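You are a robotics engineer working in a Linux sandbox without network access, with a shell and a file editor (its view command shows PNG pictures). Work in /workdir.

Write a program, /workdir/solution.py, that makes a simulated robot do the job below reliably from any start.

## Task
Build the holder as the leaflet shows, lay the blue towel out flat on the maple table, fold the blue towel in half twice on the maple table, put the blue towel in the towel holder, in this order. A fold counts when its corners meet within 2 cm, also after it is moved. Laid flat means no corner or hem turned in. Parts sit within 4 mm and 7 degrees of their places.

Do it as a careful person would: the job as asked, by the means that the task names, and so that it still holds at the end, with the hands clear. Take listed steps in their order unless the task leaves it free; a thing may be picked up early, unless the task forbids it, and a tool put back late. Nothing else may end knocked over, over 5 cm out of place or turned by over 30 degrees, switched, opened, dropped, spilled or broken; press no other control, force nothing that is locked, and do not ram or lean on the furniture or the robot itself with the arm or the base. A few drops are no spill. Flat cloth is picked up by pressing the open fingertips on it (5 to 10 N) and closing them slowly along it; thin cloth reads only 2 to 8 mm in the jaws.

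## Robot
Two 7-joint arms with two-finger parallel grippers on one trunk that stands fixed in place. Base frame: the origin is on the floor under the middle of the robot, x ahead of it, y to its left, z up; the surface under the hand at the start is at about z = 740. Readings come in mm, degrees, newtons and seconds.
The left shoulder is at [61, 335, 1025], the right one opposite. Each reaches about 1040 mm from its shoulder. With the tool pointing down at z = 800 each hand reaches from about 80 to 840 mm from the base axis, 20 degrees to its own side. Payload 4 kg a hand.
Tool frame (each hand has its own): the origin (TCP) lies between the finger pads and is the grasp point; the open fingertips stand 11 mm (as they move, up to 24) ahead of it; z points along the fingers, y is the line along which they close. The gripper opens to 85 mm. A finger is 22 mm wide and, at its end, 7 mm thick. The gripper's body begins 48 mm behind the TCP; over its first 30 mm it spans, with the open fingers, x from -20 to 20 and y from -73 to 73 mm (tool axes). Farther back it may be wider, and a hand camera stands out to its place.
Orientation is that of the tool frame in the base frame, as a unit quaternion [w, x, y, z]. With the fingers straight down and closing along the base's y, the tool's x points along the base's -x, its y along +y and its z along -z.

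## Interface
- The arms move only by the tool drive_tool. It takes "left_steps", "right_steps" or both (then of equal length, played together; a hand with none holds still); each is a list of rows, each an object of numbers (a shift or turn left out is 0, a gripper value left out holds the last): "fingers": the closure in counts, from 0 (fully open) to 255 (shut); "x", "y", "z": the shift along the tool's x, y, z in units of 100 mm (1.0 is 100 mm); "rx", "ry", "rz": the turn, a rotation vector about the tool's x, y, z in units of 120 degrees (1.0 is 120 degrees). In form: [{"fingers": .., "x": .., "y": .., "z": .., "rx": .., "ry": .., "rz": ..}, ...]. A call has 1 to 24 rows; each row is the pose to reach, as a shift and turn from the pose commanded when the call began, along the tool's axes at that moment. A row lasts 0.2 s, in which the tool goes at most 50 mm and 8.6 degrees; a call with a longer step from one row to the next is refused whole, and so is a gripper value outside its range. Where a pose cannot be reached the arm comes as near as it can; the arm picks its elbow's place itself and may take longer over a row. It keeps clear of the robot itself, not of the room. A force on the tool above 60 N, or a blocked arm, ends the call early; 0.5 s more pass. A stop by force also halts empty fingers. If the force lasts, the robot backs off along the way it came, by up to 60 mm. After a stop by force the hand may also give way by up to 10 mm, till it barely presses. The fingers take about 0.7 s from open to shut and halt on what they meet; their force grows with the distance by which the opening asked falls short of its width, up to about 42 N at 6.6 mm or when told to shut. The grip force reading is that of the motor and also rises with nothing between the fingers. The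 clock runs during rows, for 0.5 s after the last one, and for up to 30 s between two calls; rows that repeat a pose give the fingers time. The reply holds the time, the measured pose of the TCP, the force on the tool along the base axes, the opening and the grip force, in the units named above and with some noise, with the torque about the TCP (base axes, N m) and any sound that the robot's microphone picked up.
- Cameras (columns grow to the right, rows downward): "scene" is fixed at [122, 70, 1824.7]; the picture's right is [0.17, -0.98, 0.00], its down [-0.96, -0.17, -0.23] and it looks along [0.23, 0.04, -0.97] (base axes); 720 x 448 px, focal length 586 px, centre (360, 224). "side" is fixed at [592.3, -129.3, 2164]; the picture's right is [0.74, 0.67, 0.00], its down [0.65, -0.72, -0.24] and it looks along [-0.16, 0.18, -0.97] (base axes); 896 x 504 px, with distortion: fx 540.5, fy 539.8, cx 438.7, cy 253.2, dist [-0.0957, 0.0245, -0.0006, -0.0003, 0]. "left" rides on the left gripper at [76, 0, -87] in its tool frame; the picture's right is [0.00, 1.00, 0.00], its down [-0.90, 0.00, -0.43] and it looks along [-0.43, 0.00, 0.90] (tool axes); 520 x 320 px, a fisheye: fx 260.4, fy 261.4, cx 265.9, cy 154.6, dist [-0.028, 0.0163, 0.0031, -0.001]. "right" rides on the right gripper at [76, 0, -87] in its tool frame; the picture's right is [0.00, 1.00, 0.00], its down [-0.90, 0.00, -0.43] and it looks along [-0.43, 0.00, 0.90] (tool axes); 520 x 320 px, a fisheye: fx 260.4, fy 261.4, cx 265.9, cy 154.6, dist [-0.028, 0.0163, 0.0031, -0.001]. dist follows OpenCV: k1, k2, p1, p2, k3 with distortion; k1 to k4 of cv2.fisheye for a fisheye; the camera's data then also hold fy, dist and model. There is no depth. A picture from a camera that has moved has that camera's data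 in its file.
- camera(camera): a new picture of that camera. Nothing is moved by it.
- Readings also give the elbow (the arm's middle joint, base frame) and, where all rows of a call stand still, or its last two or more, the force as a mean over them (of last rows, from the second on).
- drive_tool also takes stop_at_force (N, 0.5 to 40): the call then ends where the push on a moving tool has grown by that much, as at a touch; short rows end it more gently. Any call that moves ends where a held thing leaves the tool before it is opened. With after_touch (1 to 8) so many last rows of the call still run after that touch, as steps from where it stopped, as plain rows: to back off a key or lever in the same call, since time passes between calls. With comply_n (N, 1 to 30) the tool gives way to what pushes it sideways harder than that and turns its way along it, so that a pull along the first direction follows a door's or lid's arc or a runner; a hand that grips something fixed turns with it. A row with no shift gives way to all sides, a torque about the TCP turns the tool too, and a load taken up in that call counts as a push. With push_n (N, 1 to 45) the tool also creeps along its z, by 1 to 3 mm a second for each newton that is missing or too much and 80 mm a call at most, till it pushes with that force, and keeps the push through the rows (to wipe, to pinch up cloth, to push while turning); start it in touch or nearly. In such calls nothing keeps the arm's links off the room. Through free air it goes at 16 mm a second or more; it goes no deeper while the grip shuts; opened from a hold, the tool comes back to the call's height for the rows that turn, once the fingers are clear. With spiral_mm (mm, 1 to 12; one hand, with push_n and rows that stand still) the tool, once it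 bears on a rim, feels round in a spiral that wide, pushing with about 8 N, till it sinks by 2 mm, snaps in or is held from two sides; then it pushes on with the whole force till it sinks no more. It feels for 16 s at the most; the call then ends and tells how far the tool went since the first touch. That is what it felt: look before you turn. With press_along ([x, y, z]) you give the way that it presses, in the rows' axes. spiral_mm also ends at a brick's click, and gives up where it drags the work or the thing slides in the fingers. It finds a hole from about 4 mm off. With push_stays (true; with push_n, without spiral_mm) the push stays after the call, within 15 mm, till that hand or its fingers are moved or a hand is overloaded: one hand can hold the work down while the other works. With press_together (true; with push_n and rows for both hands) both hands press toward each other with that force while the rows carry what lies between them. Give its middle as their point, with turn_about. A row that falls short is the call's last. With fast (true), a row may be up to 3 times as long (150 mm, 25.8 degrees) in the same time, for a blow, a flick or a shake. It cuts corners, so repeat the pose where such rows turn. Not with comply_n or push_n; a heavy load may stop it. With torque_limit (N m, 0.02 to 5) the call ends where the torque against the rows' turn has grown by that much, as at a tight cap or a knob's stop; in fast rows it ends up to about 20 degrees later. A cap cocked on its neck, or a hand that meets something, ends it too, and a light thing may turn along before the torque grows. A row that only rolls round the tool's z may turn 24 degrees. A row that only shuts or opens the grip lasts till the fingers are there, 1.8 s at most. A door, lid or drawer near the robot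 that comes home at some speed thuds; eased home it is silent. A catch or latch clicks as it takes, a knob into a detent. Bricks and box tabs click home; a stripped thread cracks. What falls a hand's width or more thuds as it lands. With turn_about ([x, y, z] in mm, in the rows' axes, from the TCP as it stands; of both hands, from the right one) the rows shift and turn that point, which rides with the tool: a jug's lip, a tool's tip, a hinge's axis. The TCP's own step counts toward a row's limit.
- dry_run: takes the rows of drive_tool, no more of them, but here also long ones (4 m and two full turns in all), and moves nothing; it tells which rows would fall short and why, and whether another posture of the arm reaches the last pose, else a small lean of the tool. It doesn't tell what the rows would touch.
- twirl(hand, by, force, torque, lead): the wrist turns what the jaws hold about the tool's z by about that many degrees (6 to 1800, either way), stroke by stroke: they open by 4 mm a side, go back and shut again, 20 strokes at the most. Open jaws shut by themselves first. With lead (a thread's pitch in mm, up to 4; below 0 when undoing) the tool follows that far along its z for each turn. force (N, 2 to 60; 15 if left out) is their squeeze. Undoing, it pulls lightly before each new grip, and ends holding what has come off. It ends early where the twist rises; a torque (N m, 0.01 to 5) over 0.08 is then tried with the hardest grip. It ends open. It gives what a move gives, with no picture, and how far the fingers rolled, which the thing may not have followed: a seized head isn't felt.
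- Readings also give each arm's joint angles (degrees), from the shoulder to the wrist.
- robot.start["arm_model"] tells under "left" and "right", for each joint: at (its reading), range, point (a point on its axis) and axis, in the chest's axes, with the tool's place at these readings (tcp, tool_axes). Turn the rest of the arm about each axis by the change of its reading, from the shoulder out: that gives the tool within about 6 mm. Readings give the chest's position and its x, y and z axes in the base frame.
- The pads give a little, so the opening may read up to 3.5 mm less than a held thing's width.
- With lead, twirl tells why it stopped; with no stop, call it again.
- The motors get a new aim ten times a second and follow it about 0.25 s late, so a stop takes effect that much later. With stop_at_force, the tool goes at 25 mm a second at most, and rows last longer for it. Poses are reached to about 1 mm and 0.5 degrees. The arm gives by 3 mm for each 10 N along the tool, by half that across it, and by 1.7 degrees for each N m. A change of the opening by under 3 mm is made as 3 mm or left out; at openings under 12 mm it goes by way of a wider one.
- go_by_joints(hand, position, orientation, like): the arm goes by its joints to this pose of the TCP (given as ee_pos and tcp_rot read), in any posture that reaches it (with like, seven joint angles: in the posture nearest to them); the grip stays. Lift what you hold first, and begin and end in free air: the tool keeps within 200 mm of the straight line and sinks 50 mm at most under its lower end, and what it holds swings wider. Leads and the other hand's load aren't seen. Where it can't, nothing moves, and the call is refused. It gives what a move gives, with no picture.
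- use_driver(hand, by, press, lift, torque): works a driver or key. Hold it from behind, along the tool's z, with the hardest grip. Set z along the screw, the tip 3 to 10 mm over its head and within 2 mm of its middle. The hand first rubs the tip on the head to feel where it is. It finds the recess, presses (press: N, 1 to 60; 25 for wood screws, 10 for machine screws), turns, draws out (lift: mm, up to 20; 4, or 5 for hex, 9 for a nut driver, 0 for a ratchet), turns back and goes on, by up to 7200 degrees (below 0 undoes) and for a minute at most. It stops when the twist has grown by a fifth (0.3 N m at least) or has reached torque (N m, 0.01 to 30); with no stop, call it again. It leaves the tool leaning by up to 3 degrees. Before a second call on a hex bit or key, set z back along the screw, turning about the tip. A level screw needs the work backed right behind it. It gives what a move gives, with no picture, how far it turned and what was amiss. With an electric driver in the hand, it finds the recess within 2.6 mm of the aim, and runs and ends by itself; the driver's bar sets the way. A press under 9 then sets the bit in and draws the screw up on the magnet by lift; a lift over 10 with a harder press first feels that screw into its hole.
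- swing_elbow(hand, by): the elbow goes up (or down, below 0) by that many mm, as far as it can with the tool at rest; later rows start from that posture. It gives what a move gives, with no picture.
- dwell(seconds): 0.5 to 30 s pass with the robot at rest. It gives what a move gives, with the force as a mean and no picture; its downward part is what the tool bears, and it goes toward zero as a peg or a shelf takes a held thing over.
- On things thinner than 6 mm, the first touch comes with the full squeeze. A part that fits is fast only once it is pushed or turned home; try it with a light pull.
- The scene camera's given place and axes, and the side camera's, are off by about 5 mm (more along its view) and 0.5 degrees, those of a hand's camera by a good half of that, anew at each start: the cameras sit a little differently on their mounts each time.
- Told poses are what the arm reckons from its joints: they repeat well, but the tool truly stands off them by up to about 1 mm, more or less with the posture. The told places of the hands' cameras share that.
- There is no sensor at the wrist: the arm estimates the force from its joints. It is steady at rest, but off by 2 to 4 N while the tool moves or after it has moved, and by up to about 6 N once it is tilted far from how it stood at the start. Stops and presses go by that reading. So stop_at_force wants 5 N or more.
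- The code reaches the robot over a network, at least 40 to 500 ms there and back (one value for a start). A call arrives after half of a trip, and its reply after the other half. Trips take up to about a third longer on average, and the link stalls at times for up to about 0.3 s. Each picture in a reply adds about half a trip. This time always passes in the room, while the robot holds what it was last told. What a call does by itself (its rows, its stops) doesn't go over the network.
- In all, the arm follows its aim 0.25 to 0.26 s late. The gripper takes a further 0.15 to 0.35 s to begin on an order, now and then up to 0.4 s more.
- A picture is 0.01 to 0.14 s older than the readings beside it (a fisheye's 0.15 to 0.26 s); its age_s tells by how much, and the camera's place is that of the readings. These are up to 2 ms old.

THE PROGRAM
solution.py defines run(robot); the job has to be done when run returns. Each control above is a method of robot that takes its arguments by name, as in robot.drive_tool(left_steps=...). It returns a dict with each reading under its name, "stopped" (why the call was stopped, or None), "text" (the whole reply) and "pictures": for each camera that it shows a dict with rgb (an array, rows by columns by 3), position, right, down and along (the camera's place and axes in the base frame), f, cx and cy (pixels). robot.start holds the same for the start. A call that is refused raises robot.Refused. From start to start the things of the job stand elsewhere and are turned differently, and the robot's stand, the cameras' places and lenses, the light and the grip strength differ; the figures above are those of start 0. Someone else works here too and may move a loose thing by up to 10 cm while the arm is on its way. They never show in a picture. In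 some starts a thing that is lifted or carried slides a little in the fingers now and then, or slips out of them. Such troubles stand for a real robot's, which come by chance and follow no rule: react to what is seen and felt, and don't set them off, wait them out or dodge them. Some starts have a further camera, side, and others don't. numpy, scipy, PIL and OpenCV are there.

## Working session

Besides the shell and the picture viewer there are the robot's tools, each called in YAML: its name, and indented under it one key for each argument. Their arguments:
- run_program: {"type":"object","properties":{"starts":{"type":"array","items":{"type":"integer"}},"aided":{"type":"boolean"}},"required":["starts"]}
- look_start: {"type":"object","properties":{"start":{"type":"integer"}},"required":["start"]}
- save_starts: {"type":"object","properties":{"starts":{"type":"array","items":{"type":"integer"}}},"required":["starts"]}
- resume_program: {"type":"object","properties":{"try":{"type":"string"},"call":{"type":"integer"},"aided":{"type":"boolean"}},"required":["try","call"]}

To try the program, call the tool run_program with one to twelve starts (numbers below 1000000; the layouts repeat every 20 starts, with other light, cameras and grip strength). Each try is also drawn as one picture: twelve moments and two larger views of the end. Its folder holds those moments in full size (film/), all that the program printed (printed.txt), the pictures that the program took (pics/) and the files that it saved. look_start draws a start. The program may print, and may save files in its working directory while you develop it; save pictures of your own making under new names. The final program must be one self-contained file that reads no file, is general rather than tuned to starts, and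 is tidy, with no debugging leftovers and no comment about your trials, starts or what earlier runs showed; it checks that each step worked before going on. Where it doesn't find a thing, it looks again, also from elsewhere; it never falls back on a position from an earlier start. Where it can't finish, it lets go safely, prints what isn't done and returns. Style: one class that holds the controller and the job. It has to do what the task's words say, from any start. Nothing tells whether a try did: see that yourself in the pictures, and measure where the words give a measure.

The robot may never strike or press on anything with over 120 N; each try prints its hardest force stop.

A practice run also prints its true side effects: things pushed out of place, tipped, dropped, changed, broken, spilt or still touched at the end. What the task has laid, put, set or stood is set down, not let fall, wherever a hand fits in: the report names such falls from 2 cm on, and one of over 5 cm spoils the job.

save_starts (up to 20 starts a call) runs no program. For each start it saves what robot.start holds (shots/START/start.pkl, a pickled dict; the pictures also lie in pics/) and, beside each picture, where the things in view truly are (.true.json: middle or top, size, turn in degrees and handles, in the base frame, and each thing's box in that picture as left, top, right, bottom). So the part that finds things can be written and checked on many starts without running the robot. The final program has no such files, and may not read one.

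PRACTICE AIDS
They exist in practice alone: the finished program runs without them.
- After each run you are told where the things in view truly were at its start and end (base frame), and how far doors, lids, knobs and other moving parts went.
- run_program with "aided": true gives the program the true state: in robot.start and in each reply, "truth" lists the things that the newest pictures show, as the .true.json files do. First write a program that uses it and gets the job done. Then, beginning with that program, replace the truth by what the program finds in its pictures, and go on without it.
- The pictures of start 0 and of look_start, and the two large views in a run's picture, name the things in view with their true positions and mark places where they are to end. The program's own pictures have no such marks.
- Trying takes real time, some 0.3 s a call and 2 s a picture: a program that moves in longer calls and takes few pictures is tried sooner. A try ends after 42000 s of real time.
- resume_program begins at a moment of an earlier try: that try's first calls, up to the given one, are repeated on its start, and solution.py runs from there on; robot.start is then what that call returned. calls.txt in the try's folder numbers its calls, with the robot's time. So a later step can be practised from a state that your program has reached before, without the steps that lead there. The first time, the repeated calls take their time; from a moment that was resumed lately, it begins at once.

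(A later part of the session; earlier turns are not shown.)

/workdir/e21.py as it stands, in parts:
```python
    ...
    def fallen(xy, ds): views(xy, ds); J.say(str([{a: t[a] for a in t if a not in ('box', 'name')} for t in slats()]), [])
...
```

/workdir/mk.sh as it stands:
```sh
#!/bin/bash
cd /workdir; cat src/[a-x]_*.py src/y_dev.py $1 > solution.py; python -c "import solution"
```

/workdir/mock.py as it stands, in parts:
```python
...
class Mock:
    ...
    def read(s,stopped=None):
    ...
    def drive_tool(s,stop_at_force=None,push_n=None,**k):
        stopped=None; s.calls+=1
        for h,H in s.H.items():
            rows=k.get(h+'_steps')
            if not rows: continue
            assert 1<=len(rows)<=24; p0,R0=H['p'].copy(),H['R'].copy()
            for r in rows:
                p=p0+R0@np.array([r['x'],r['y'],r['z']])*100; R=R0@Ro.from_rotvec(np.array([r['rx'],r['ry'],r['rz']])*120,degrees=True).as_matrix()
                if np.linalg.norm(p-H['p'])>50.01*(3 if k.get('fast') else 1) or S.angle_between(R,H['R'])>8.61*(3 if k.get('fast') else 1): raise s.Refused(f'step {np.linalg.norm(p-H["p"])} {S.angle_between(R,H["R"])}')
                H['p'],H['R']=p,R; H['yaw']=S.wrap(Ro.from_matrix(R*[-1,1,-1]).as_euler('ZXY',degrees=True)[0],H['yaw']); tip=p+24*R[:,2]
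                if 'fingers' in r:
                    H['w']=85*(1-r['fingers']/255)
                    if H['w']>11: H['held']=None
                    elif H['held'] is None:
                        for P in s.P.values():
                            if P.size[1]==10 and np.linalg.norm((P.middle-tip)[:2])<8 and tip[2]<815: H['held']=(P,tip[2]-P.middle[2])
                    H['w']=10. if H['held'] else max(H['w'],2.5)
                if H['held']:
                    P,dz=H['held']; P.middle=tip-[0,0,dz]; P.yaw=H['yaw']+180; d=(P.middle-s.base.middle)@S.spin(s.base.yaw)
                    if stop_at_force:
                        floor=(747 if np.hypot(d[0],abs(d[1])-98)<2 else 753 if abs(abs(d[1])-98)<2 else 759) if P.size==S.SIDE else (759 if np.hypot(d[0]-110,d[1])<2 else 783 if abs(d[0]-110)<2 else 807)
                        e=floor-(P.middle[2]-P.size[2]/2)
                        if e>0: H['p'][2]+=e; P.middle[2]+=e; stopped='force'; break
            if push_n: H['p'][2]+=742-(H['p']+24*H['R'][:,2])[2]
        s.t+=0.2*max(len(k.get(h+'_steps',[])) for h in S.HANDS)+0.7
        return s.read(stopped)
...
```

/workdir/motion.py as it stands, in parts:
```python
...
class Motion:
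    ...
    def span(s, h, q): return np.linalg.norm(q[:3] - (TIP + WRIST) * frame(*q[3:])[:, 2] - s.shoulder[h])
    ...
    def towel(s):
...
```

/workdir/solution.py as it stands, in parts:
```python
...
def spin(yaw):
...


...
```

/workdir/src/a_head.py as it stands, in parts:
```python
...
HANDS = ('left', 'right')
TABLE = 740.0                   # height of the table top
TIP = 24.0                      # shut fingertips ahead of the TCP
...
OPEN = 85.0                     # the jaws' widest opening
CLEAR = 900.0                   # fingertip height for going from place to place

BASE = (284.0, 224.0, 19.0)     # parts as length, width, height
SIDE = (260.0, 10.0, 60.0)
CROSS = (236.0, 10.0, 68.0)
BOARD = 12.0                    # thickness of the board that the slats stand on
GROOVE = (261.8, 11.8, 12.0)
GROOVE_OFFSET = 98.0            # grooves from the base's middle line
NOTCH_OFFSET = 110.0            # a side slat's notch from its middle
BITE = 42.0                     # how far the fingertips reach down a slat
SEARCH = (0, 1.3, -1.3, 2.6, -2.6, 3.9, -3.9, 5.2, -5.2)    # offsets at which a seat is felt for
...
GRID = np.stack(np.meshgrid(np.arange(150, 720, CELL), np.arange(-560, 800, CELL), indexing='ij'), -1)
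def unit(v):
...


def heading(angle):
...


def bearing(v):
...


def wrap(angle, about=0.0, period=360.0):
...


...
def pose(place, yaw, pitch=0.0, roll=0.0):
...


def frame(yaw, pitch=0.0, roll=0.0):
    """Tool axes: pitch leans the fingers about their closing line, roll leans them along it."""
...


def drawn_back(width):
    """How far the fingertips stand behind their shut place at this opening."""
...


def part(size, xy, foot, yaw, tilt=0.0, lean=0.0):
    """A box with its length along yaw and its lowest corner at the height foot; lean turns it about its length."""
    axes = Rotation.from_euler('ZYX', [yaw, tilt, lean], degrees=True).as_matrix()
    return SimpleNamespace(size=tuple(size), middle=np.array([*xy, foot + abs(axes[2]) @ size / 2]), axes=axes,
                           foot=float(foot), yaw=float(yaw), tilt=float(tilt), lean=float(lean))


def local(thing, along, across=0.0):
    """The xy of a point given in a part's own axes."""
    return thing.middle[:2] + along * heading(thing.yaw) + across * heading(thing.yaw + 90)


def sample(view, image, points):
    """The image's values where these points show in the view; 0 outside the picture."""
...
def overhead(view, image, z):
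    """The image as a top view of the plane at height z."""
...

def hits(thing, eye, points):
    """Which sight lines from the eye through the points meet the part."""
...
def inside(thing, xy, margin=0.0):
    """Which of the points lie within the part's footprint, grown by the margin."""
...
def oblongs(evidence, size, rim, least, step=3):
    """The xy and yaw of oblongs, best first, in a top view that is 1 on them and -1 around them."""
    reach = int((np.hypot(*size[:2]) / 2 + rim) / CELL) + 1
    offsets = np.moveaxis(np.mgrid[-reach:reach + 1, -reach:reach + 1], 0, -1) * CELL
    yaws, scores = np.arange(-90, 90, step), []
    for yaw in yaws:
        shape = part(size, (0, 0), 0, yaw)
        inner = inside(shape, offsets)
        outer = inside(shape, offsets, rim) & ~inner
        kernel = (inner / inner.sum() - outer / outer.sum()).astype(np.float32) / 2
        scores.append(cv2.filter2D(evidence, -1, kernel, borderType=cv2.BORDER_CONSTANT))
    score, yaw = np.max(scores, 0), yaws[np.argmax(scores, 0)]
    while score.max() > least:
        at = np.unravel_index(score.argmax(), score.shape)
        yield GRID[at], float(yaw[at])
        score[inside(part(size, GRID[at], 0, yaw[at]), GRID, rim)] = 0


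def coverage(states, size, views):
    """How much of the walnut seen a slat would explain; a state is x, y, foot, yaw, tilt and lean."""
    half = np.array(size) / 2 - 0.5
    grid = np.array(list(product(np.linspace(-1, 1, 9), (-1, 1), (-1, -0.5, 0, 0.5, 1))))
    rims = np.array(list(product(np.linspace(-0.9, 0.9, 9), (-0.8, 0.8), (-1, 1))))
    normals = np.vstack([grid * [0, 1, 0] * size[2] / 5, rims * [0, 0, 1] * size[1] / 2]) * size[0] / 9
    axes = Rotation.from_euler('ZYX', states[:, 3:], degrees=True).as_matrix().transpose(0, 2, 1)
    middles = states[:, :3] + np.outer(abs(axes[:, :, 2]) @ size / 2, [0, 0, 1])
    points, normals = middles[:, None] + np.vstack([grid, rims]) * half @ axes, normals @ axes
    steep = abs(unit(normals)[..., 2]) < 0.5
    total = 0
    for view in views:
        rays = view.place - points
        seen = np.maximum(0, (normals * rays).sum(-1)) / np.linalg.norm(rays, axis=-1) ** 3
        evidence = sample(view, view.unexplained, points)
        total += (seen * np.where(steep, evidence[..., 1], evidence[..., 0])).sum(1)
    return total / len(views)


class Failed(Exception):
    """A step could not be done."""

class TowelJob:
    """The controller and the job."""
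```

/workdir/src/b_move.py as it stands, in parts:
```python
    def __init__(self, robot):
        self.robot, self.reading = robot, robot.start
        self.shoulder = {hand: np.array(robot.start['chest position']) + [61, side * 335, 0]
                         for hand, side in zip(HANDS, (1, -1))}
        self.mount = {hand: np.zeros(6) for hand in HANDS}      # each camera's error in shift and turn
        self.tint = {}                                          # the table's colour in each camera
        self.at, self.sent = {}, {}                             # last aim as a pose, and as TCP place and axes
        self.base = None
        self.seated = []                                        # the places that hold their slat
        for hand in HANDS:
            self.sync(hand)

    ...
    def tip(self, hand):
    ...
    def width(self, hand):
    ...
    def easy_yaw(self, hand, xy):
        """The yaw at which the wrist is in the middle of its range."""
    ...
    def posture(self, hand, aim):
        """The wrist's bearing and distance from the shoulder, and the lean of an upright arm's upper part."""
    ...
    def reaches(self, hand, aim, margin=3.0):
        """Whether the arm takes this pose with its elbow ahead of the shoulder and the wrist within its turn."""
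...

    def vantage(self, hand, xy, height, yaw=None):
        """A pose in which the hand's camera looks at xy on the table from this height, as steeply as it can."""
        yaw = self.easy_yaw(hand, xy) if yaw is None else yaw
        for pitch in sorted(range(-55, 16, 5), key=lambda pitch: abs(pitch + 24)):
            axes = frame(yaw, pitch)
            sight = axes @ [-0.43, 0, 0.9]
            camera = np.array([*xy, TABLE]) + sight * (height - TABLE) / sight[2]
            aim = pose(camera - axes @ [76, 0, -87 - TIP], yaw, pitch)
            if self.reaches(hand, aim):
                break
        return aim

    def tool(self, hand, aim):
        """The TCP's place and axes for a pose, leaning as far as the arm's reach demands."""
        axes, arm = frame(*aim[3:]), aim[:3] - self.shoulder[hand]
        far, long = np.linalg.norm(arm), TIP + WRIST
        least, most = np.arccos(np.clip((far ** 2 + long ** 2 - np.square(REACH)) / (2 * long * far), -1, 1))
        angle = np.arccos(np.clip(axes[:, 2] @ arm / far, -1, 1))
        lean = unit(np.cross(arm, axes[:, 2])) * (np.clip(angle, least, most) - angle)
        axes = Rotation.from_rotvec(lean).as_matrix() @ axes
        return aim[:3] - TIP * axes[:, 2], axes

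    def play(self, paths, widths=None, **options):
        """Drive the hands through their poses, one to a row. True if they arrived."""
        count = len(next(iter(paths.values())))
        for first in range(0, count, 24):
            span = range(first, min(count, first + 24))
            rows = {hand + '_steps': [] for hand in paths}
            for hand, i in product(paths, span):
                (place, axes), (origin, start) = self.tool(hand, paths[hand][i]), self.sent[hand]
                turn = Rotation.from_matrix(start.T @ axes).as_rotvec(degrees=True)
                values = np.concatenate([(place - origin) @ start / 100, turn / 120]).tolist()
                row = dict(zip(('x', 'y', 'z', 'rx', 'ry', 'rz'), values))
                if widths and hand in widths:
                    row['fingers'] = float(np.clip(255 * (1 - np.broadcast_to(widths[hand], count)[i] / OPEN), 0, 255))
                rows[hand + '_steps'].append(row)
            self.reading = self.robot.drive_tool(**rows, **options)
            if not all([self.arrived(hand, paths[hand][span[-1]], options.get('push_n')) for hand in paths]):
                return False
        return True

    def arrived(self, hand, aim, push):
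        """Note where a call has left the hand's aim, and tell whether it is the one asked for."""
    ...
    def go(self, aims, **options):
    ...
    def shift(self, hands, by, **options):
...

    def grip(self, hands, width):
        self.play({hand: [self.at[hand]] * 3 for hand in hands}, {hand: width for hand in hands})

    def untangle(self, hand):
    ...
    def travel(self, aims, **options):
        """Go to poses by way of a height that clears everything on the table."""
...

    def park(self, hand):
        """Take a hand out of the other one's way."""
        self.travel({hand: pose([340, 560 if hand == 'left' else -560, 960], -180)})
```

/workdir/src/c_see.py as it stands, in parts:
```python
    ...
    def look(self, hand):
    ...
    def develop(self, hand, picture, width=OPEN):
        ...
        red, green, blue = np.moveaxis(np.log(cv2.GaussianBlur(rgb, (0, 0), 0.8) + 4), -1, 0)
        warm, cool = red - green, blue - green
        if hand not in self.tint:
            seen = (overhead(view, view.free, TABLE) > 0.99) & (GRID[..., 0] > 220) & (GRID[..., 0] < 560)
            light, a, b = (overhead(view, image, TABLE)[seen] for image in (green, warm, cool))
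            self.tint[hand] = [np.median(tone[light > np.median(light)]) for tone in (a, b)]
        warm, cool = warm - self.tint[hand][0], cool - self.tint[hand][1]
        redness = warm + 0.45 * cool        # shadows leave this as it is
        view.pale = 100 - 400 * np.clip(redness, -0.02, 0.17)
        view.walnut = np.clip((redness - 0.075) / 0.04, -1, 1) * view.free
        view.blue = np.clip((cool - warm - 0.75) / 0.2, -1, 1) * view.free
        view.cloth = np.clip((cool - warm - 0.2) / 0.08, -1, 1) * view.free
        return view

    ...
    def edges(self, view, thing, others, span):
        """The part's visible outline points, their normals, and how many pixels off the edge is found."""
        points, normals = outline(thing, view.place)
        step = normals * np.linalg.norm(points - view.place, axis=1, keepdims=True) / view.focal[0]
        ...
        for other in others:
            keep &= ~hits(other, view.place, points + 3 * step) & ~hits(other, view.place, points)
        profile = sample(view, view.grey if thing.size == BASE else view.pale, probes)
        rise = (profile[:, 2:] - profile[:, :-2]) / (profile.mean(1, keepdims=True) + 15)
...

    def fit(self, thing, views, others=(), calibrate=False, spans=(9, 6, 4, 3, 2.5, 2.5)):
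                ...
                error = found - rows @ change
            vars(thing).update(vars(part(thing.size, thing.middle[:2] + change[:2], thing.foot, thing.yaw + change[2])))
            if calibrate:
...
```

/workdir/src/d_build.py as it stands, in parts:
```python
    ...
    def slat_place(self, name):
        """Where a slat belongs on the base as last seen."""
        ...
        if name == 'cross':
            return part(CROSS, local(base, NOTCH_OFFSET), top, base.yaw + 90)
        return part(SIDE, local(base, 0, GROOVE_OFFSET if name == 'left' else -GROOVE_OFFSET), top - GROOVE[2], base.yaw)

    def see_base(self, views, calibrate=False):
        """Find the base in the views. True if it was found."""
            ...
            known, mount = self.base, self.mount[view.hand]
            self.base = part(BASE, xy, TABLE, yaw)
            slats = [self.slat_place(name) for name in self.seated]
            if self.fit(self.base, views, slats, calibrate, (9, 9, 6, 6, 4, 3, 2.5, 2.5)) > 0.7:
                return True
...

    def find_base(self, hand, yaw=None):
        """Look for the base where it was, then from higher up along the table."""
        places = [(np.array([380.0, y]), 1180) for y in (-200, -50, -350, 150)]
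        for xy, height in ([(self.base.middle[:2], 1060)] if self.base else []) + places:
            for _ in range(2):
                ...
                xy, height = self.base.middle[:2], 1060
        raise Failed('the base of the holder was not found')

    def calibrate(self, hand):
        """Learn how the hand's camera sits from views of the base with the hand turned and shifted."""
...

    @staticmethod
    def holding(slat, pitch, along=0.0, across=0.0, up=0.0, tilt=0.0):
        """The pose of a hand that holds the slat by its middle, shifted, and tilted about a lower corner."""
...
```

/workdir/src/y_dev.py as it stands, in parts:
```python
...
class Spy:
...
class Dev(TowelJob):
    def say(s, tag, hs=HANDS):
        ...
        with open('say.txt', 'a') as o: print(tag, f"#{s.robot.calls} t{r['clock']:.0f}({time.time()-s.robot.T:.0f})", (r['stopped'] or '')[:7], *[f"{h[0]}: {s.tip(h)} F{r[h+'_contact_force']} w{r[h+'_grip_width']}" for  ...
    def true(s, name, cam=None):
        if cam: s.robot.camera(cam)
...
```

```bash
cd /workdir; mkdir -p old; cp -r src old/src1; python - <<'E'
s=open('src/a_head.py').read()
a=s.index('def part('); b=s.index('def local(')
s=s[:a]+'''def part(size, middle, axes):
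    """A box whose axes run along its length, width and height."""
    return SimpleNamespace(size=size, middle=np.array(middle, float), axes=axes, yaw=bearing(axes[:, 0]))


def standing(size, xy, foot, yaw, tilt=0.0, lean=0.0):
    """A part with its lowest corner at the height foot; tilt dips its front end, lean turns it about its length."""
    axes = Rotation.from_euler('ZYX', [yaw, tilt, lean], degrees=True).as_matrix()
    return part(size, [*xy, foot + abs(axes[2]) @ size / 2], axes)


'''+s[b:]
s=s.replace("shape = part(size, (0, 0), 0, yaw)","shape = standing(size, (0, 0), 0, yaw)").replace("inside(part(size, GRID[at], 0, yaw[at])","inside(standing(size, GRID[at], 0, yaw[at])")
a=s.index('def coverage('); b=s.index('class TowelJob')
s=s[:a]+'''def likeness(states, size, views):
    """How well slats match the unexplained walnut and edges in the views; a state holds standing's numbers."""
    half, unit_axes = np.array(size) / 2, np.eye(3)
    edges = [(a * unit_axes[i], b * unit_axes[j], step * unit_axes[3 - i - j], weight)
             for (i, j), steps, weight in (((1, 2), np.linspace(-0.75, 0.75, 8), 1), ((0, 2), [0], 3),
                                           ((0, 1), [-0.35, 0.35], 2))
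             for a, b, step in product((-1, 1), (-1, 1), steps)]
    first, second, steps, weights = map(np.array, zip(*edges))
    rim, out = (first + second + steps) * half, 2.5 * (first + second)
    core = np.array(list(product(np.linspace(-0.9, 0.9, 6), [0], (-0.7, 0, 0.7)))) * half
    axes = Rotation.from_euler('ZYX', states[:, 3:], degrees=True).as_matrix()
    middles = states[:, :3] + np.outer(abs(axes[:, 2]) @ half, [0, 0, 1])
    points = middles[:, None] + np.vstack([rim, rim - out, rim + out, core]) @ axes.transpose(0, 2, 1)
    score = 0
    for view in views:
        eye = np.einsum('nij,ni->nj', axes, view.place - middles)
        a, b = (eye @ normals.T > abs(normals) @ half for normals in (first, second))
        on, within, beyond, body = np.split(sample(view, view.unexplained, points), len(rim) * np.arange(1, 4), 1)
        score += (np.average(on[..., 1], 1, (a | b) * weights) + 0.4 * body[..., 0].mean(1)
                  + 0.3 * np.average((within - beyond)[..., 0], 1, (a ^ b) * weights))
    return score / len(views)


def best_slat(sizes, views):
    """The score and the slat that match the views best, or no slat."""
    rng = np.random.default_rng(0)
    walnut = np.mean([overhead(view, view.unexplained[..., 0], TABLE + 35) for view in views], 0)
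    cells, count, best = GRID[(walnut > 0.25) & (GRID[..., 0] > 220) & (GRID[..., 0] < 560)], 4000, (0.0, None)
    if len(cells) < 50:
        return best
    bounds = (150, 720), (-560, 800), (TABLE, TABLE + 90), (-120, 120), (-25, 25), (-30, 170)
    for leans in (np.zeros(count), np.where(rng.random(count) < 0.5, 90, rng.uniform(20, 160, count))):
        yaws = np.where(rng.random(count) < 0.5, rng.normal(0, 12, count), rng.uniform(-90, 90, count))
        seeds = np.column_stack([rng.choice(cells, count), TABLE + rng.choice([0, 12, 19, 28, 67], count),
                                 yaws, np.zeros(count), leans])
        seeds = seeds[np.argsort(-likeness(seeds, sizes[0], views))[:50]] + rng.normal(0, 1, (50, 6))
        for size in set(sizes):
            result = differential_evolution(
                lambda states: -likeness(states.T, size, views), bounds, 'randtobest1bin', 200, tol=0.002, init=seeds,
                mutation=(0.4, 0.9), recombination=0.9, polish=False, vectorized=True, updating='deferred', seed=rng)
            if -result.fun > best[0]:
                best = -result.fun, standing(size, result.x[:2], *result.x[2:])
    return best


def notched(slat, views):
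    """The slat with its axes turned so that its notches are where the views show them."""
    places, edge = ([NOTCH_OFFSET], 1) if slat.size == SIDE else ([-GROOVE_OFFSET, GROOVE_OFFSET], -1)
    spots = [((0, 0, edge), (0, 0, edge * slat.size[2] / 2))]
    spots += [((0, side, 0), (0, 5 * side, edge * (slat.size[2] / 2 - depth))) for side in (-1, 1) for depth in (6, 16)]
    scores = {}
    for flip in ((1, 1, 1), (-1, -1, 1), (1, -1, -1), (-1, 1, -1)):
        axes, scores[flip] = slat.axes * flip, 0.0
        for view, along, (normal, spot) in product(views, places, spots):
            lines = np.add.outer([along, 0.7 * along], np.arange(-8, 9, 1.0))[..., None] * [1, 0, 0] + spot
            points = slat.middle + lines @ axes.T
            notch, plain = sample(view, view.ridge, points).mean(1)
            facing = unit(view.place - points[0, 8]) @ axes @ normal
            scores[flip] += max(facing, 0) ** 2 * (notch - plain - 0.06) * sample(view, view.free, points).min()
    return part(slat.size, slat.middle, slat.axes * max(scores, key=scores.get))


'''+s[b:]
s=s.replace("BITE = 42.0 ","BITE = 36.0 ")
s=s.replace("CLEAR = 900.0                   # fingertip height for going from place to place\n","CLEAR = 900.0                   # fingertip height for going from place to place\nCARRY = 843.0                   # height of a carried slat's lower edge\n")
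s=s.replace("BOARD = 12.0                    # thickness of the board that the slats stand on\n","")
s=s.replace("        self.base = None\n","        self.held = {}                                          # the opening under which a hand has lost its load\n        self.base = None\n")
open('src/a_head.py','w').write(s)

s=open('src/b_move.py').read()
s=s.replace("raise Failed(","raise RuntimeError(")
a=s.index('    def vantage'); b=s.index('    def tool(')
s=s[:a]+'''    def vantage(self, hand, xy, height, yaw=None, slant=0.0, above=0.0):
        """A pose in which the camera, at this height, sees the place this far above the picture's middle."""
        yaw, target = self.easy_yaw(hand, xy) if yaw is None else yaw, np.array([*xy, TABLE + 30])
        for pitch in sorted(range(-55, 16, 4), key=lambda pitch: abs(pitch + 25 - above - slant)):
            sight = frame(yaw, pitch + 25 - above)[:, 2]
            camera = target + sight * (height - target[2]) / sight[2]
            aim = pose(camera - frame(yaw, pitch) @ [76, 0, -87 - TIP], yaw, pitch)
            if self.reaches(hand, aim):
                break
        return aim

    def holding(self, hand, thing, grip):
        """The pose of a hand whose pose in the part's own axes is grip."""
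        turned = thing.axes @ frame(*grip[3:]) * [-1, 1, -1]
        yaw, roll, pitch = Rotation.from_matrix(turned).as_euler('ZXY', degrees=True)
        aim = pose(thing.middle + thing.axes @ grip[:3], yaw, -pitch, roll)
        aim[3] = wrap(yaw, self.posture(hand, aim)[0] - 180)
        return aim

'''+s[b:]
s=s.replace('''            if not all([self.arrived(hand, paths[hand][span[-1]], options.get('push_n')) for hand in paths]):
                return False
''','''            arrived = [self.arrived(hand, paths[hand][span[-1]], options.get('push_n')) for hand in paths]
            if any(self.width(hand) < least for hand, least in self.held.items()):
                self.held = {}
                raise InterruptedError('the load has slipped out')
            if not all(arrived):
                return False
''')
s=s.replace('''    def grip(self, hands, width):
''','''    def grip(self, hands, width):
        self.held = {hand: least for hand, least in self.held.items() if hand not in hands}
''')
a=s.index('    def park(')
s=s[:a]+'''    def use(self, hand):
        """Take the other hand out of this one's way."""
        other, side = ('right', -1) if hand == 'left' else ('left', 1)
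        rest = pose([340, side * 560, 960], -180)
        if np.linalg.norm(self.at[other][:3] - rest[:3]) > 10:
            self.travel({other: rest})
'''
open('src/b_move.py','w').write(s)

s=open('src/c_see.py').read()
s=s.replace("vars(part(thing.size, thing.middle[:2] + change[:2], thing.foot, thing.yaw + change[2]))","vars(standing(BASE, thing.middle[:2] + change[:2], TABLE, thing.yaw + change[2]))")
s=s.replace("sample(view, view.grey if thing.size == BASE else view.pale, probes)","sample(view, view.grey, probes)")
s=s.replace('''        view.pale = 100 - 400 * np.clip(redness, -0.02, 0.17)
        view.walnut = np.clip((redness - 0.075) / 0.04, -1, 1) * view.free
''','''        level = np.percentile(view.grey[view.free > 0], 75)
        lit = np.clip((view.grey / level - 0.12) / 0.15, 0, 1)
        view.walnut = np.clip((redness - 0.075) / 0.04, -1, 1) * lit * view.free
        slope = np.hypot(np.hypot(*np.gradient(np.log(view.grey + 0.1 * level))),
                         np.hypot(*np.gradient(np.clip(redness, -0.02, 0.17))) * 5 * lit)
        view.ridge = (slope / np.hypot(cv2.dilate(slope, np.ones((5, 5))), 0.05)) ** 2 * view.free
''')
s+='''
    def see_slats(self, views):
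        """The loose slats that show in the views."""
        grooves = [standing(GROOVE, local(self.base, 0, side * GROOVE_OFFSET), TABLE + BASE[2] - GROOVE[2], self.base.yaw)
                   for side in (-1, 1)]
        known = [self.slat_place(name) for name in self.seated]
        sizes, found = [SIDE, SIDE, CROSS][len(known):], []
        while sizes:
            for view in views:
                rays = view.rays @ view.axes.T
                ahead = view.place[0] + rays[..., 0] * (TABLE - view.place[2]) / np.minimum(rays[..., 2], -0.01)
                on_base, *others = (hits(thing, view.place, view.place + rays)
                                    for thing in (self.base, *grooves, *known, *found))
                new = view.free * (ahead > 120) * (ahead < 720) * ~np.any(others, 0)
                plain = sum(cv2.erode(new * region, np.ones((5, 5))) for region in (on_base, ~on_base))
                maps = np.dstack([np.where(on_base, 0.5, view.walnut) * new, (view.ridge - 0.3) * plain])
                view.unexplained = cv2.GaussianBlur(maps.astype(np.float32), (0, 0), 0.6)
            score, slat = best_slat(sizes, views)
            self.say(slat and f'  see{len(views)} {score:.2f} {slat.size[0]} {slat.middle} {slat.yaw:.0f} up{notched(slat, views).axes[:, 2] * 10} e{notched(slat, views).axes[0, 0]:.1f}' or 'none', [])
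            if score < 0.3:
                break
            found.append(notched(slat, views))
            sizes.remove(slat.size)
        return found
'''
open('src/c_see.py','w').write(s)

s=open('src/d_build.py').read()
s=s[:s.index('    @staticmethod\n    def holding')]
s=s.replace("raise Failed(","raise RuntimeError(").replace("part(CROSS","standing(CROSS").replace("part(SIDE","standing(SIDE").replace("part(BASE","standing(BASE")
s=s.replace("calibrate, (9, 9, 6, 6, 4, 3, 2.5, 2.5)) > 0.7:","calibrate, (9, 9, 6, 6, 4, 3, 2.5, 2.5)) > (0.7 if mount.any() or calibrate else 0.45):")
s=s.replace('''        for xy, height in ([(self.base.middle[:2], 1060)]''','''        self.use(hand)
        for xy, height in ([(self.base.middle[:2], 1060)]''')
s+='''    def inspect(self, slat):
        """Three views across a slat, from the hand that is nearer to it."""
        hand, xy = 'left' if slat.middle[1] > 0 else 'right', slat.middle[:2]
        self.use(hand)
        yaw = wrap(slat.yaw - 90, self.easy_yaw(hand, xy), 180)
        views = []
        for slant in (-21, 0, 21):
            self.travel({hand: self.vantage(hand, xy, 1030, yaw, slant, 14)}, widths={hand: OPEN}, hold=1)
            views.append(self.look(hand))
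        return views

    def find_slat(self, size, near):
        """Look for a slat of this size near a place, then all along the table. Gives it and the others seen."""
        for spot in (near, *(np.array([380.0, y]) for y in (500, 300, 100, -100, -300))):
            hand = 'left' if spot[1] > 0 else 'right'
            self.use(hand)
            self.travel({hand: self.vantage(hand, spot, 1150, -180)}, widths={hand: OPEN}, hold=1)
            slats = self.see_slats([self.look(hand)]) or [standing(size, spot, TABLE, 0)]
            guess = min(slats, key=lambda slat: np.linalg.norm(slat.middle[:2] - spot))
            for _ in range(3):
                slats = self.see_slats(self.inspect(guess))
                slat = min((slat for slat in slats if slat.size == size), default=None,
                           key=lambda slat: np.linalg.norm(slat.middle[:2] - near))
                if slat is None:
                    break
                if np.linalg.norm((slat.middle - guess.middle)[:2]) < 45 and abs(wrap(slat.yaw - guess.yaw, 0, 180)) < 20:
                    return slat, [other for other in slats if other is not slat]
                guess = slat
        raise RuntimeError('a slat was not found')

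    def plan_grip(self, hand, slat, name, along=0.0):
        """The most upright grip on the slat's faces with which the hand can also seat it, and that seat."""
        seat = self.slat_place(name)
        seats = [seat, part(CROSS, seat.middle, seat.axes * [-1, -1, 1])] if name == 'cross' else [seat]
        for pitch, yaw, seat in product(sorted(range(-36, 29, 2), key=abs), (-180, 0), seats):
            grip = pose([along, 0, slat.size[2] / 2 - BITE], yaw, pitch)
            aims = [self.holding(hand, thing, grip) + pose([0, 0, up], 0, tilt)
                    for thing, up, tilt in product((slat, seat), (-5, 95), (-6, 6))]
            if all(self.reaches(hand, aim, 5) and abs(self.posture(hand, aim)[0] - 180 - aim[3]) < 160 for aim in aims):
                return grip, seat
        return None

    def grasp(self, hand, thing, grip, width, depth):
        """Move in along the fingers and close on a slat that is this wide. True if the hand has it."""
        aim = self.holding(hand, thing, grip)
        back = pose(-frame(*aim[3:])[:, 2], 0)
        self.travel({hand: aim + (depth + 14) * back}, widths={hand: min(width + 14, OPEN)})
        if not self.go({hand: aim}, step=8, stop_at_force=10):
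            self.go({hand: self.at[hand] + 3 * back})
        if np.linalg.norm(self.at[hand][:3] - aim[:3]) < 8:
            self.grip([hand], 0)
            if abs(self.width(hand) - width) < 4.5:
                self.held[hand] = width - 6
                return True
        self.let_go(hand, width)
        return False

    def let_go(self, hand, width=SIDE[1]):
        self.grip([hand], min(width + 14, OPEN))
        self.shift([hand], -(BITE + 25) * self.axes(hand)[:, 2], step=25)

    def lift(self, hand, thing):
        """Raise a grasped slat to where it clears the others and the towel."""
        foot = thing.middle[2] - abs(thing.axes[2]) @ thing.size / 2
        self.shift([hand], [0, 0, CARRY - foot], step=14, ease=True)

    def crowding(self, slat, others):
        """The direction in which a lying slat has to move for the fingers to fit beside it, if any."""
        across = heading(slat.yaw + 90)
        for side, other in product((1, -1), others):
            beside = slat.middle[:2] + side * np.outer(np.arange(0, slat.size[2] / 2 + 42, 4), across)
            if other.axes[2, 2] > 0.7 and inside(other, beside, 6).any():
                return -side * across
        return None

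    def nudge(self, hand, slat, toward):
        """Press on the slat, on its upper edge if it stands steeply, and drag it."""
        steep = abs(slat.axes[2, 2]) > 0.6
        spot = slat.middle + slat.axes @ (np.sign(slat.axes[2]) * slat.size / 2 * [0, 1, steep])
        aim = pose(spot + [*(4 * toward * steep), 0], wrap(slat.yaw, self.easy_yaw(hand, spot), 180))
        self.travel({hand: aim + pose([0, 0, 20], 0)}, widths={hand: 0})
        self.go({hand: aim - pose([0, 0, 10], 0)}, step=4, stop_at_force=6)
        self.shift([hand], [*(toward * (70 if steep else 45)), 0], step=5, push_n=5)
        self.shift([hand], [0, 0, 40])

    def turn_upright(self, giver, taker, slat, name):
        """Pick a lying slat up by its edges and pass it to the other hand. Gives that hand's grip and seat."""
        side, face = 1 if taker == 'left' else -1, np.sign(slat.axes[2, 1])
        meeting = standing(slat.size, (410, self.base.middle[1] + 215), CARRY, 20 * side + 90 * (1 - face * side) , 0, 0)
        meeting = standing(slat.size, meeting.middle[:2], CARRY, 20 * side + 90 * (1 + face * side), 0, 45 * face)
        depth = 4 + drawn_back(slat.size[2])
        for along, pitch, yaw in product((-32, 32), sorted(range(-20, 21, 4), key=abs), (-180, 0)):
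            edges = pose([along, -face * depth, 0], yaw, pitch, -90 * face * np.cos(np.radians(yaw)))
            plan = self.plan_grip(taker, meeting, name, -along)
            if plan and all(self.reaches(giver, self.holding(giver, thing, edges)) for thing in (slat, meeting)):
                break
        else:
            raise RuntimeError('a fallen slat is out of reach')
        if not self.grasp(giver, slat, edges, slat.size[2], depth):
            return None
        self.lift(giver, slat)
        self.go({giver: self.holding(giver, meeting, edges)}, step=30, ease=True)
        taken = self.grasp(taker, meeting, plan[0], SIDE[1], BITE + 25)
        if not taken:
            self.go({giver: self.holding(giver, standing(slat.size, meeting.middle[:2], TABLE - 2, meeting.yaw, 0, 90 * face), edges)},
                    step=8, stop_at_force=9)
        self.let_go(giver, slat.size[2])
        self.use(taker)
        return plan if taken else None

    def seat_slat(self, hand, seat, grip):
        """Carry the held slat to its seat and lower it in by feel. True if it is home."""
        cross = seat.size == CROSS
        depth = rim = 48.0 if cross else GROOVE[2]

        def aim(along, across, height, tilt=0.0):
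            foot = seat.middle[2] - seat.size[2] / 2 + rim + height
            along -= seat.size[2] / 2 * np.sin(np.radians(tilt))
            return self.holding(hand, standing(seat.size, local(seat, along, across), foot, seat.yaw, -tilt), grip)

        def lower(along, across=0.0, end=-depth - 3):
            """Come down at this offset till the slat bears, and tell how far under the rim that is."""
            self.go({hand: aim(along, across, end)}, step=4, stop_at_force=9)
            return aim(0, 0, 0)[2] - self.tip(hand)[2]

        def hop(sunk, along):
            self.play({hand: [self.at[hand] + pose([0, 0, 2], 0), aim(along, 0, 2 - sunk)]})
            return lower(along)

        over = self.holding(hand, standing(seat.size, local(self.base, 45, 135), CARRY, seat.yaw), grip)
        self.go({hand: over}, step=35, ease=True, hold=1)
        before = self.base
        if not self.see_base([self.look(hand)]):
            self.find_base(hand, over[3])
        turn = self.base.axes @ before.axes.T
        seat = part(seat.size, self.base.middle + turn @ (seat.middle - before.middle), turn @ seat.axes)
        self.say(f'base {self.base.middle[:2]} {self.base.yaw:.2f}', [hand])
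        aside = 17 * np.sign((self.base.middle - seat.middle)[:2] @ heading(seat.yaw + 90))
        self.go({hand: aim(7, aside, 36)}, step=30, ease=True)
        for lead, wide in ((1, 3.5), (-1, 5.0), (1, 7.0), (-1, 9.0)):
            # Setting the slat down beside its seat levels it in the fingers and gives the rim's height.
            rim -= lower(7 * lead, aside, -14)
            self.say(f'rim {rim:.1f}', [hand])
            self.shift([hand], [0, 0, 4])
            sweep = np.interp(np.arange(15), [0, 7, 12, 14], [-wide, wide, -wide, 0])
            if cross:
                self.play({hand: [aim(7 * lead, -wide, 3), *(aim(7 * lead, across, -3.5) for across in sweep)]})
                sunk = lower(7 * lead)
                self.say(f'swept {sunk:.1f}', [hand])
                offsets = SEARCH if sunk > 16 else ()
            else:
                back, tilt = -lead * 3 * wide, lead * 6
                self.play({hand: [aim(back, -wide, 3, tilt), *(aim(back, across, -3.5, tilt) for across in sweep),
                                  aim(back, 0, -8, tilt), aim(back / 2, 0, -8, tilt), aim(0, 0, -8, tilt),
                                  aim(lead, 0, -8, tilt / 2)]})
                sunk = lower(lead)
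                self.say(f'swept {sunk:.1f}', [hand])
                offsets = lead * np.arange(3.5, 14, 2.5) if sunk > 3 else ()
            for along in offsets:
                if sunk < depth - 2.5:
                    sunk = hop(sunk, along)
                    self.say(f'hop {along} {sunk:.1f}', [hand])
            if sunk >= depth - 2.5:
                return True
            self.shift([hand], [0, 0, sunk + 12], step=10)
            self.go({hand: aim(-7 * lead, aside, 10)})
        lower(0, aside, -14)
        return False

    def install(self, name):
        """Bring a slat to its seat, wherever it stands or has fallen."""
        size, near, stuck = self.slat_place(name).size, np.array([380.0, 540.0]), 0
        for _ in range(16):
            slat, others = self.find_slat(size, near)
            hand, other = ('left', 'right') if slat.middle[1] > 120 else ('right', 'left')
            near, goal, plan = slat.middle[:2], name, None
            away = self.crowding(slat, others + [self.slat_place(seated) for seated in self.seated])
            self.use(hand)
            try:
                if slat.axes[2, 2] > 0.96 and stuck < 2:
                    # The left hand leaves the far side's slat in the near groove, for the right hand.
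                    goal = 'left' if (hand, name) == ('left', 'right') else name
                    plan = self.plan_grip(hand, slat, goal)
                    if plan and self.grasp(hand, slat, plan[0], SIDE[1], BITE):
                        self.lift(hand, slat)
                    else:
                        plan = None
                elif abs(slat.axes[2, 2]) < 0.6 and away is None and stuck < 2:
                    goal = 'left' if (other, name) == ('left', 'right') else name
                    plan, hand = self.turn_upright(hand, other, slat, goal), other
                else:
                    top = slat.axes[:2, 2] * np.sign(slat.axes[2, 2])
                    self.nudge(hand, slat, away if away is not None else -unit(top) if np.linalg.norm(top) > 0.2
                               else heading(wrap(slat.yaw, 0, 180) - 90 * np.sign(slat.middle[1] - self.base.middle[1] - 200)))
                    stuck = -1
                stuck = 0 if plan else stuck + 1
                if plan:
                    home = self.seat_slat(hand, plan[1], plan[0])
                    near = self.tip(hand)[:2]
                    self.let_go(hand)
                    if home and goal == name:
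                        return self.seated.append(name)
            except InterruptedError:
                near, stuck = self.tip(hand)[:2], 0
                self.say('SLIPPED', [hand])
                for each in HANDS:
                    if self.at[each][2] < CLEAR:
                        self.let_go(each)
        raise RuntimeError('a slat did not go into its place')

    def build_holder(self):
        for hand in ('right', 'left'):
            self.calibrate(hand)
        for name in ('right', 'left', 'cross'):
            self.install(name)
'''
s=s.replace('''        meeting = standing(slat.size, (410, self.base.middle[1] + 215), CARRY, 20 * side + 90 * (1 - face * side) , 0, 0)
        meeting = standing(slat.size, meeting.middle[:2], CARRY, 20 * side + 90 * (1 + face * side), 0, 45 * face)
''','''        meeting = standing(slat.size, (410, self.base.middle[1] + 215), CARRY,
                           20 * side + 90 * (1 + face * side), 0, 45 * face)
''')
open('src/d_build.py','w').write(s)

s=open('mock.py').read()
s=s.replace("S.part(","S.standing(").replace("P.yaw=H['yaw']+180; d=(P.middle-s.base.middle)@S.spin(s.base.yaw)","P.axes=R@H['rel']; P.yaw=S.bearing(P.axes[:,0]); d=(P.middle-s.base.middle)@s.base.axes")
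s=s.replace("H['held']=(P,tip[2]-P.middle[2])","H['held']=(P,tip[2]-P.middle[2]); H['rel']=R.T@P.axes")
open('mock.py','w').write(s)
E
cat > e22.py <<'E'
def run(robot):
    J = Dev(Spy(robot))
    try: J.build_holder()
    except RuntimeError as e: print('FAILED', e)
    open('mount.txt', 'w').write(repr({h: m.tolist() for h, m in J.mount.items()}))
E
./mk.sh e22.py; rm -f /tmp/mock/say.txt; time python mock.py 0; cat /tmp/mock/say.txt | cut -c1-130 | head -50
```

```text
0
t
2
calls
1
pics
0
CRASH in aims.items()}, **options) and (not down or self.go(down)):
       ~~~~~~~^^^^^^^^^^^^^^^^^^^^^^^^^^^^^^^^^^^^^^^^^^^^^^^^^^^^^^^^^^^^^^
  File "/workdir/solution.py", line 359, in go
    return self.trace(lambda u: {hand: start[hand] + u * (aims[hand] - start[hand]) for hand in aims}, **options)
           ~~~~~~~~~~^^^^^^^^^^^^^^^^^^^^^^^^^^^^^^^^^^^^^^^^^^^^^^^^^^^^^^^^^^^^^^^^^^^^^^^^^^^^^^^^^^^^^^^^^^^^
  File "/workdir/solution.py", line 355, in trace
    return self.play({hand: [row[hand] for row in rows] for hand in rows[0]}, widths, **options)
           ~~~~~~~~~^^^^^^^^^^^^^^^^^^^^^^^^^^^^^^^^^^^^^^^^^^^^^^^^^^^^^^^^^^^^^^^^^^^^^^^^^^^^
  File "/workdir/solution.py", line 318, in play
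    if any(self.width(hand) < least for hand, least in self.held.items()):
                                                       ^^^^^^^^^
AttributeError: 'Dev' object has no attribute 'held'

real	0m0.274s
user	0m0.417s
sys	0m0.060s
cat: /tmp/mock/say.txt: No such file or directory
```

```bash
cd /workdir; sed -i 's/^        self.base = None$/        self.held = {}                                          # the opening under which a hand has lost its load\n        self.base = None/' src/b_move.py; grep -n "self.held = {} " src/*.py; ./mk.sh e22.py; rm -f /tmp/mock/say.txt; time python mock.py 0; cat /tmp/mock/say.txt | cut -c1-130 | head -50
```

```text
src/b_move.py:9:        self.held = {}                                          # the opening under which a hand has lost its load
0
t
37
calls
14
pics
12
    with DifferentialEvolutionSolver(func, bounds, args=args,
         ~~~~~~~~~~~~~~~~~~~~~~~~~~~^^^^^^^^^^^^^^^^^^^^^^^^^
                                     strategy=strategy,
                                     ^^^^^^^^^^^^^^^^^^
    ...<11 lines>...
                                     integrality=integrality,
                                     ^^^^^^^^^^^^^^^^^^^^^^^^
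                                     vectorized=vectorized) as solver:
                                     ^^^^^^^^^^^^^^^^^^^^^^
    raise ValueError("Please select a valid mutation strategy")
ValueError: Please select a valid mutation strategy

real	0m2.885s
user	0m2.817s
sys	0m0.339s
cat: /tmp/mock/say.txt: No such file or directory
```

```bash
cd /workdir; python - <<'E'
s=open('src/a_head.py').read()
s=s.replace('''bounds, 'randtobest1bin', 200, tol=0.002, init=seeds,
                mutation=(0.4, 0.9), recombination=0.9, polish=False, vectorized=True, updating='deferred', seed=rng)''','''bounds, strategy='randtobest1bin', maxiter=200,
                tol=0.002, init=seeds, mutation=(0.4, 0.9), recombination=0.9, polish=False, vectorized=True,
                updating='deferred', seed=rng)''')
open('src/a_head.py','w').write(s)
E
./mk.sh e22.py; rm -f /tmp/mock/say.txt; time python mock.py 0; cat /tmp/mock/say.txt | cut -c1-130 | head -50
```

```text
0 t 224 calls 104 pics 35
  see1 1.35 236.0 [375.6 503.1 805. ] -4 up[ -0.4  -0.3 -10. ] e-1.0 #26 t37(3) 
  see1 1.32 260.0 [360.1 460.6 780.9] -4 up[ 0.   0.1 10. ] e1.0 #26 t37(3) 
  see1 1.01 260.0 [344.5 419.4 776.3] -4 up[ 0.1 -0.5 10. ] e-1.0 #26 t37(4) 
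  see3 1.29 260.0 [362.9 501.  781.6] -4 up[ 0. -0. 10.] e1.0 #33 t44(5) 
  see3 1.28 260.0 [359.8 460.9 781.9] -4 up[-0.  0. 10.] e1.0 #33 t44(5) 
  see3 1.26 236.0 [357.  421.8 785.7] -4 up[-0.  0. 10.] e-1.0 #33 t44(6) 
base [ 388. -211.] 12.01 #40 t59(6)  l: [404.  -69.6 867. ] F[0, 0, 0] w10.0
rim 11.6 #42 t64(6) force l: [ 378.  -130.3  782.6] F[0, 0, 0] w10.0
swept 12.0 #45 t71(6) force l: [ 368.6 -115.   770.6] F[0, 0, 0] w10.0
  see1 0.80 260.0 [350.4 405.8 797. ] -20 up[-1.7  1.4  9.8] e0.9 #51 t82(7) 
  see1 0.57 260.0 [ 375.4 -106.7  786.9] 13 up[ 0.2 -0.9 10. ] e1.0 #51 t82(7) 
  see1 0.38 236.0 [ 397.6 -153.6  818.3] 13 up[-2.2  9.7  1. ] e1.0 #51 t82(7) 
  see3 0.42 260.0 [ 372.3 -132.5  784.7] 12 up[-1.7  8.3  5.4] e1.0 #58 t89(8) 
  see3 0.36 260.0 [ 383.8 -186.   776.9] 12 up[ 2.  -9.6 -1.8] e1.0 #58 t89(9) 
  see3 0.20 236.0 [ 378.6 -252.1  771.7] 11 up[-2.   9.8  0.4] e1.0 #58 t89(10) 
  see1 0.67 236.0 [355.4 426.8 776.2] -4 up[-0.  -2.5  9.7] e-1.0 #67 t102(10) 
  see1 0.59 260.0 [ 376.7 -108.8  793.3] 11 up[-0.3 -1.4  9.9] e1.0 #67 t102(10) 
  see1 0.32 260.0 [ 380.7 -125.8  784.7] 9 up[ 0.8  0.7 -9.9] e1.0 #67 t102(11) 
  see3 0.57 260.0 [ 367.5 -109.4  777.1] 12 up[ 0.4 -1.8  9.8] e1.0 #74 t109(12) 
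  see3 0.27 260.0 [ 376.1 -152.5  777.9] 12 up[-2.1  9.7 -1.1] e1.0 #74 t109(12) 
base [ 388.1 -211. ] 12.01 #81 t121(13)  r: [404.  -69.6 867. ] F[0, 0, 0] w10.0
rim 12.2 #83 t127(13) force r: [ 411.8 -288.7  783.2] F[0, 0, 0] w10.0
swept 12.0 #86 t134(13) force r: [ 409.5 -306.6  771.2] F[0, 0, 0] w10.0
  see1 1.33 260.0 [360.  460.2 779.4] -4 up[ 0.2  0.  10. ] e1.0 #92 t141(13) 
  see1 1.25 236.0 [356.9 420.6 782. ] -5 up[ 0.2 -0.  10. ] e-1.0 #92 t141(13) 
  see3 1.37 236.0 [356.9 421.9 785.9] -4 up[-0.  0. 10.] e-1.0 #99 t149(14) 
  see3 1.33 260.0 [360.  461.1 781.9] -4 up[-0. -0. 10.] e1.0 #99 t149(15) 
base [ 388. -211.] 11.99 #106 t163(15)  l: [404.  -69.5 867. ] F[0, 0, 0] w10.0
rim 11.9 #108 t168(15) force l: [ 378.  -130.3  782.9] F[0, 0, 0] w10.0
swept 12.0 #111 t175(15) force l: [ 368.6 -114.9  770.9] F[0, 0, 0] w10.0
  see1 1.25 236.0 [357.2 421.1 783.5] -4 up[ 0.2  0.  10. ] e1.0 #116 t183(16) 
  see3 1.38 236.0 [356.8 422.1 785.7] -4 up[-0. -0. 10.] e-1.0 #123 t190(17) 
base [ 388. -211.] 12.00 #130 t205(17)  l: [404.  -69.6 875. ] F[0, 0, 0] w10.0
rim 47.7 #132 t210(17) force l: [ 480.5 -198.5  838.7] F[0, 0, 0] w10.0
swept 24.0 #135 t218(17) force l: [ 497.1 -195.   814.7] F[0, 0, 0] w10.0
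hop 0 48.0 #137 t221(17) force l: [ 495.6 -188.1  790.7] F[0, 0, 0] w10.0
real	0m17.151s
user	0m21.732s
sys	0m1.181s
```

```bash
cd /workdir; python - <<'E'
s=open('src/d_build.py').read()
s=s.replace('''        size, near, stuck = self.slat_place(name).size, np.array([380.0, 540.0]), 0
        for _ in range(16):
            slat, others = self.find_slat(size, near)
''','''        size, near, stuck, passed = self.slat_place(name).size, np.array([380.0, 540.0]), 0, False
        for _ in range(16):
            if passed:
                self.find_base('right')
            slat, others = (self.slat_place('left'), []) if passed else self.find_slat(size, near)
''')
s=s.replace("near, goal, plan = slat.middle[:2], name, None","near, goal, plan, passed = slat.middle[:2], name, None, False")
s=s.replace('''                    if home and goal == name:
                        return self.seated.append(name)
''','''                    if home and goal == name:
                        return self.seated.append(name)
                    passed = home
''')
open('src/d_build.py','w').write(s)
s=open('src/y_dev.py').read()
s=s.replace("    def true(s,","""    inject = 0; rng = None
    def play(s, paths, widths=None, **k):
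        h = next(iter(paths)); who = sys._getframe(3).f_code.co_name + sys._getframe(4).f_code.co_name
        if s.inject and h in s.held and s.held[h] > 2 and not k and not widths and len(paths[h]) > 4:
            s.rng = s.rng or np.random.default_rng(int(s.robot.start['left_ee_pos'][0] * 1000 + s.robot.start['pictures']['left']['f'] * 100))
            if s.rng.random() < 0.3:
                s.inject -= 1; i = int(s.rng.integers(2, len(paths[h]))); w = s.held.pop(h) + 6
                TowelJob.play(s, {h: paths[h][:i + 1]}, {h: [0] * (i - 1) + [w + 12] * 2}); s.say('INJECT', [h]); s.held = {}
                raise InterruptedError
        return TowelJob.play(s, paths, widths, **k)
    def true(s,""")
open('src/y_dev.py','w').write(s)
E
./mk.sh e22.py; rm -f /tmp/mock/say.txt; time python mock.py 1 8 13 15 17
```

```text
1 t 194 calls 88 pics 28
8 t 195 calls 88 pics 28
13 t 202 calls 92 pics 31
15 t 194 calls 88 pics 28
17 t 201 calls 92 pics 31
real	0m56.096s
user	1m10.056s
sys	0m2.166s
```

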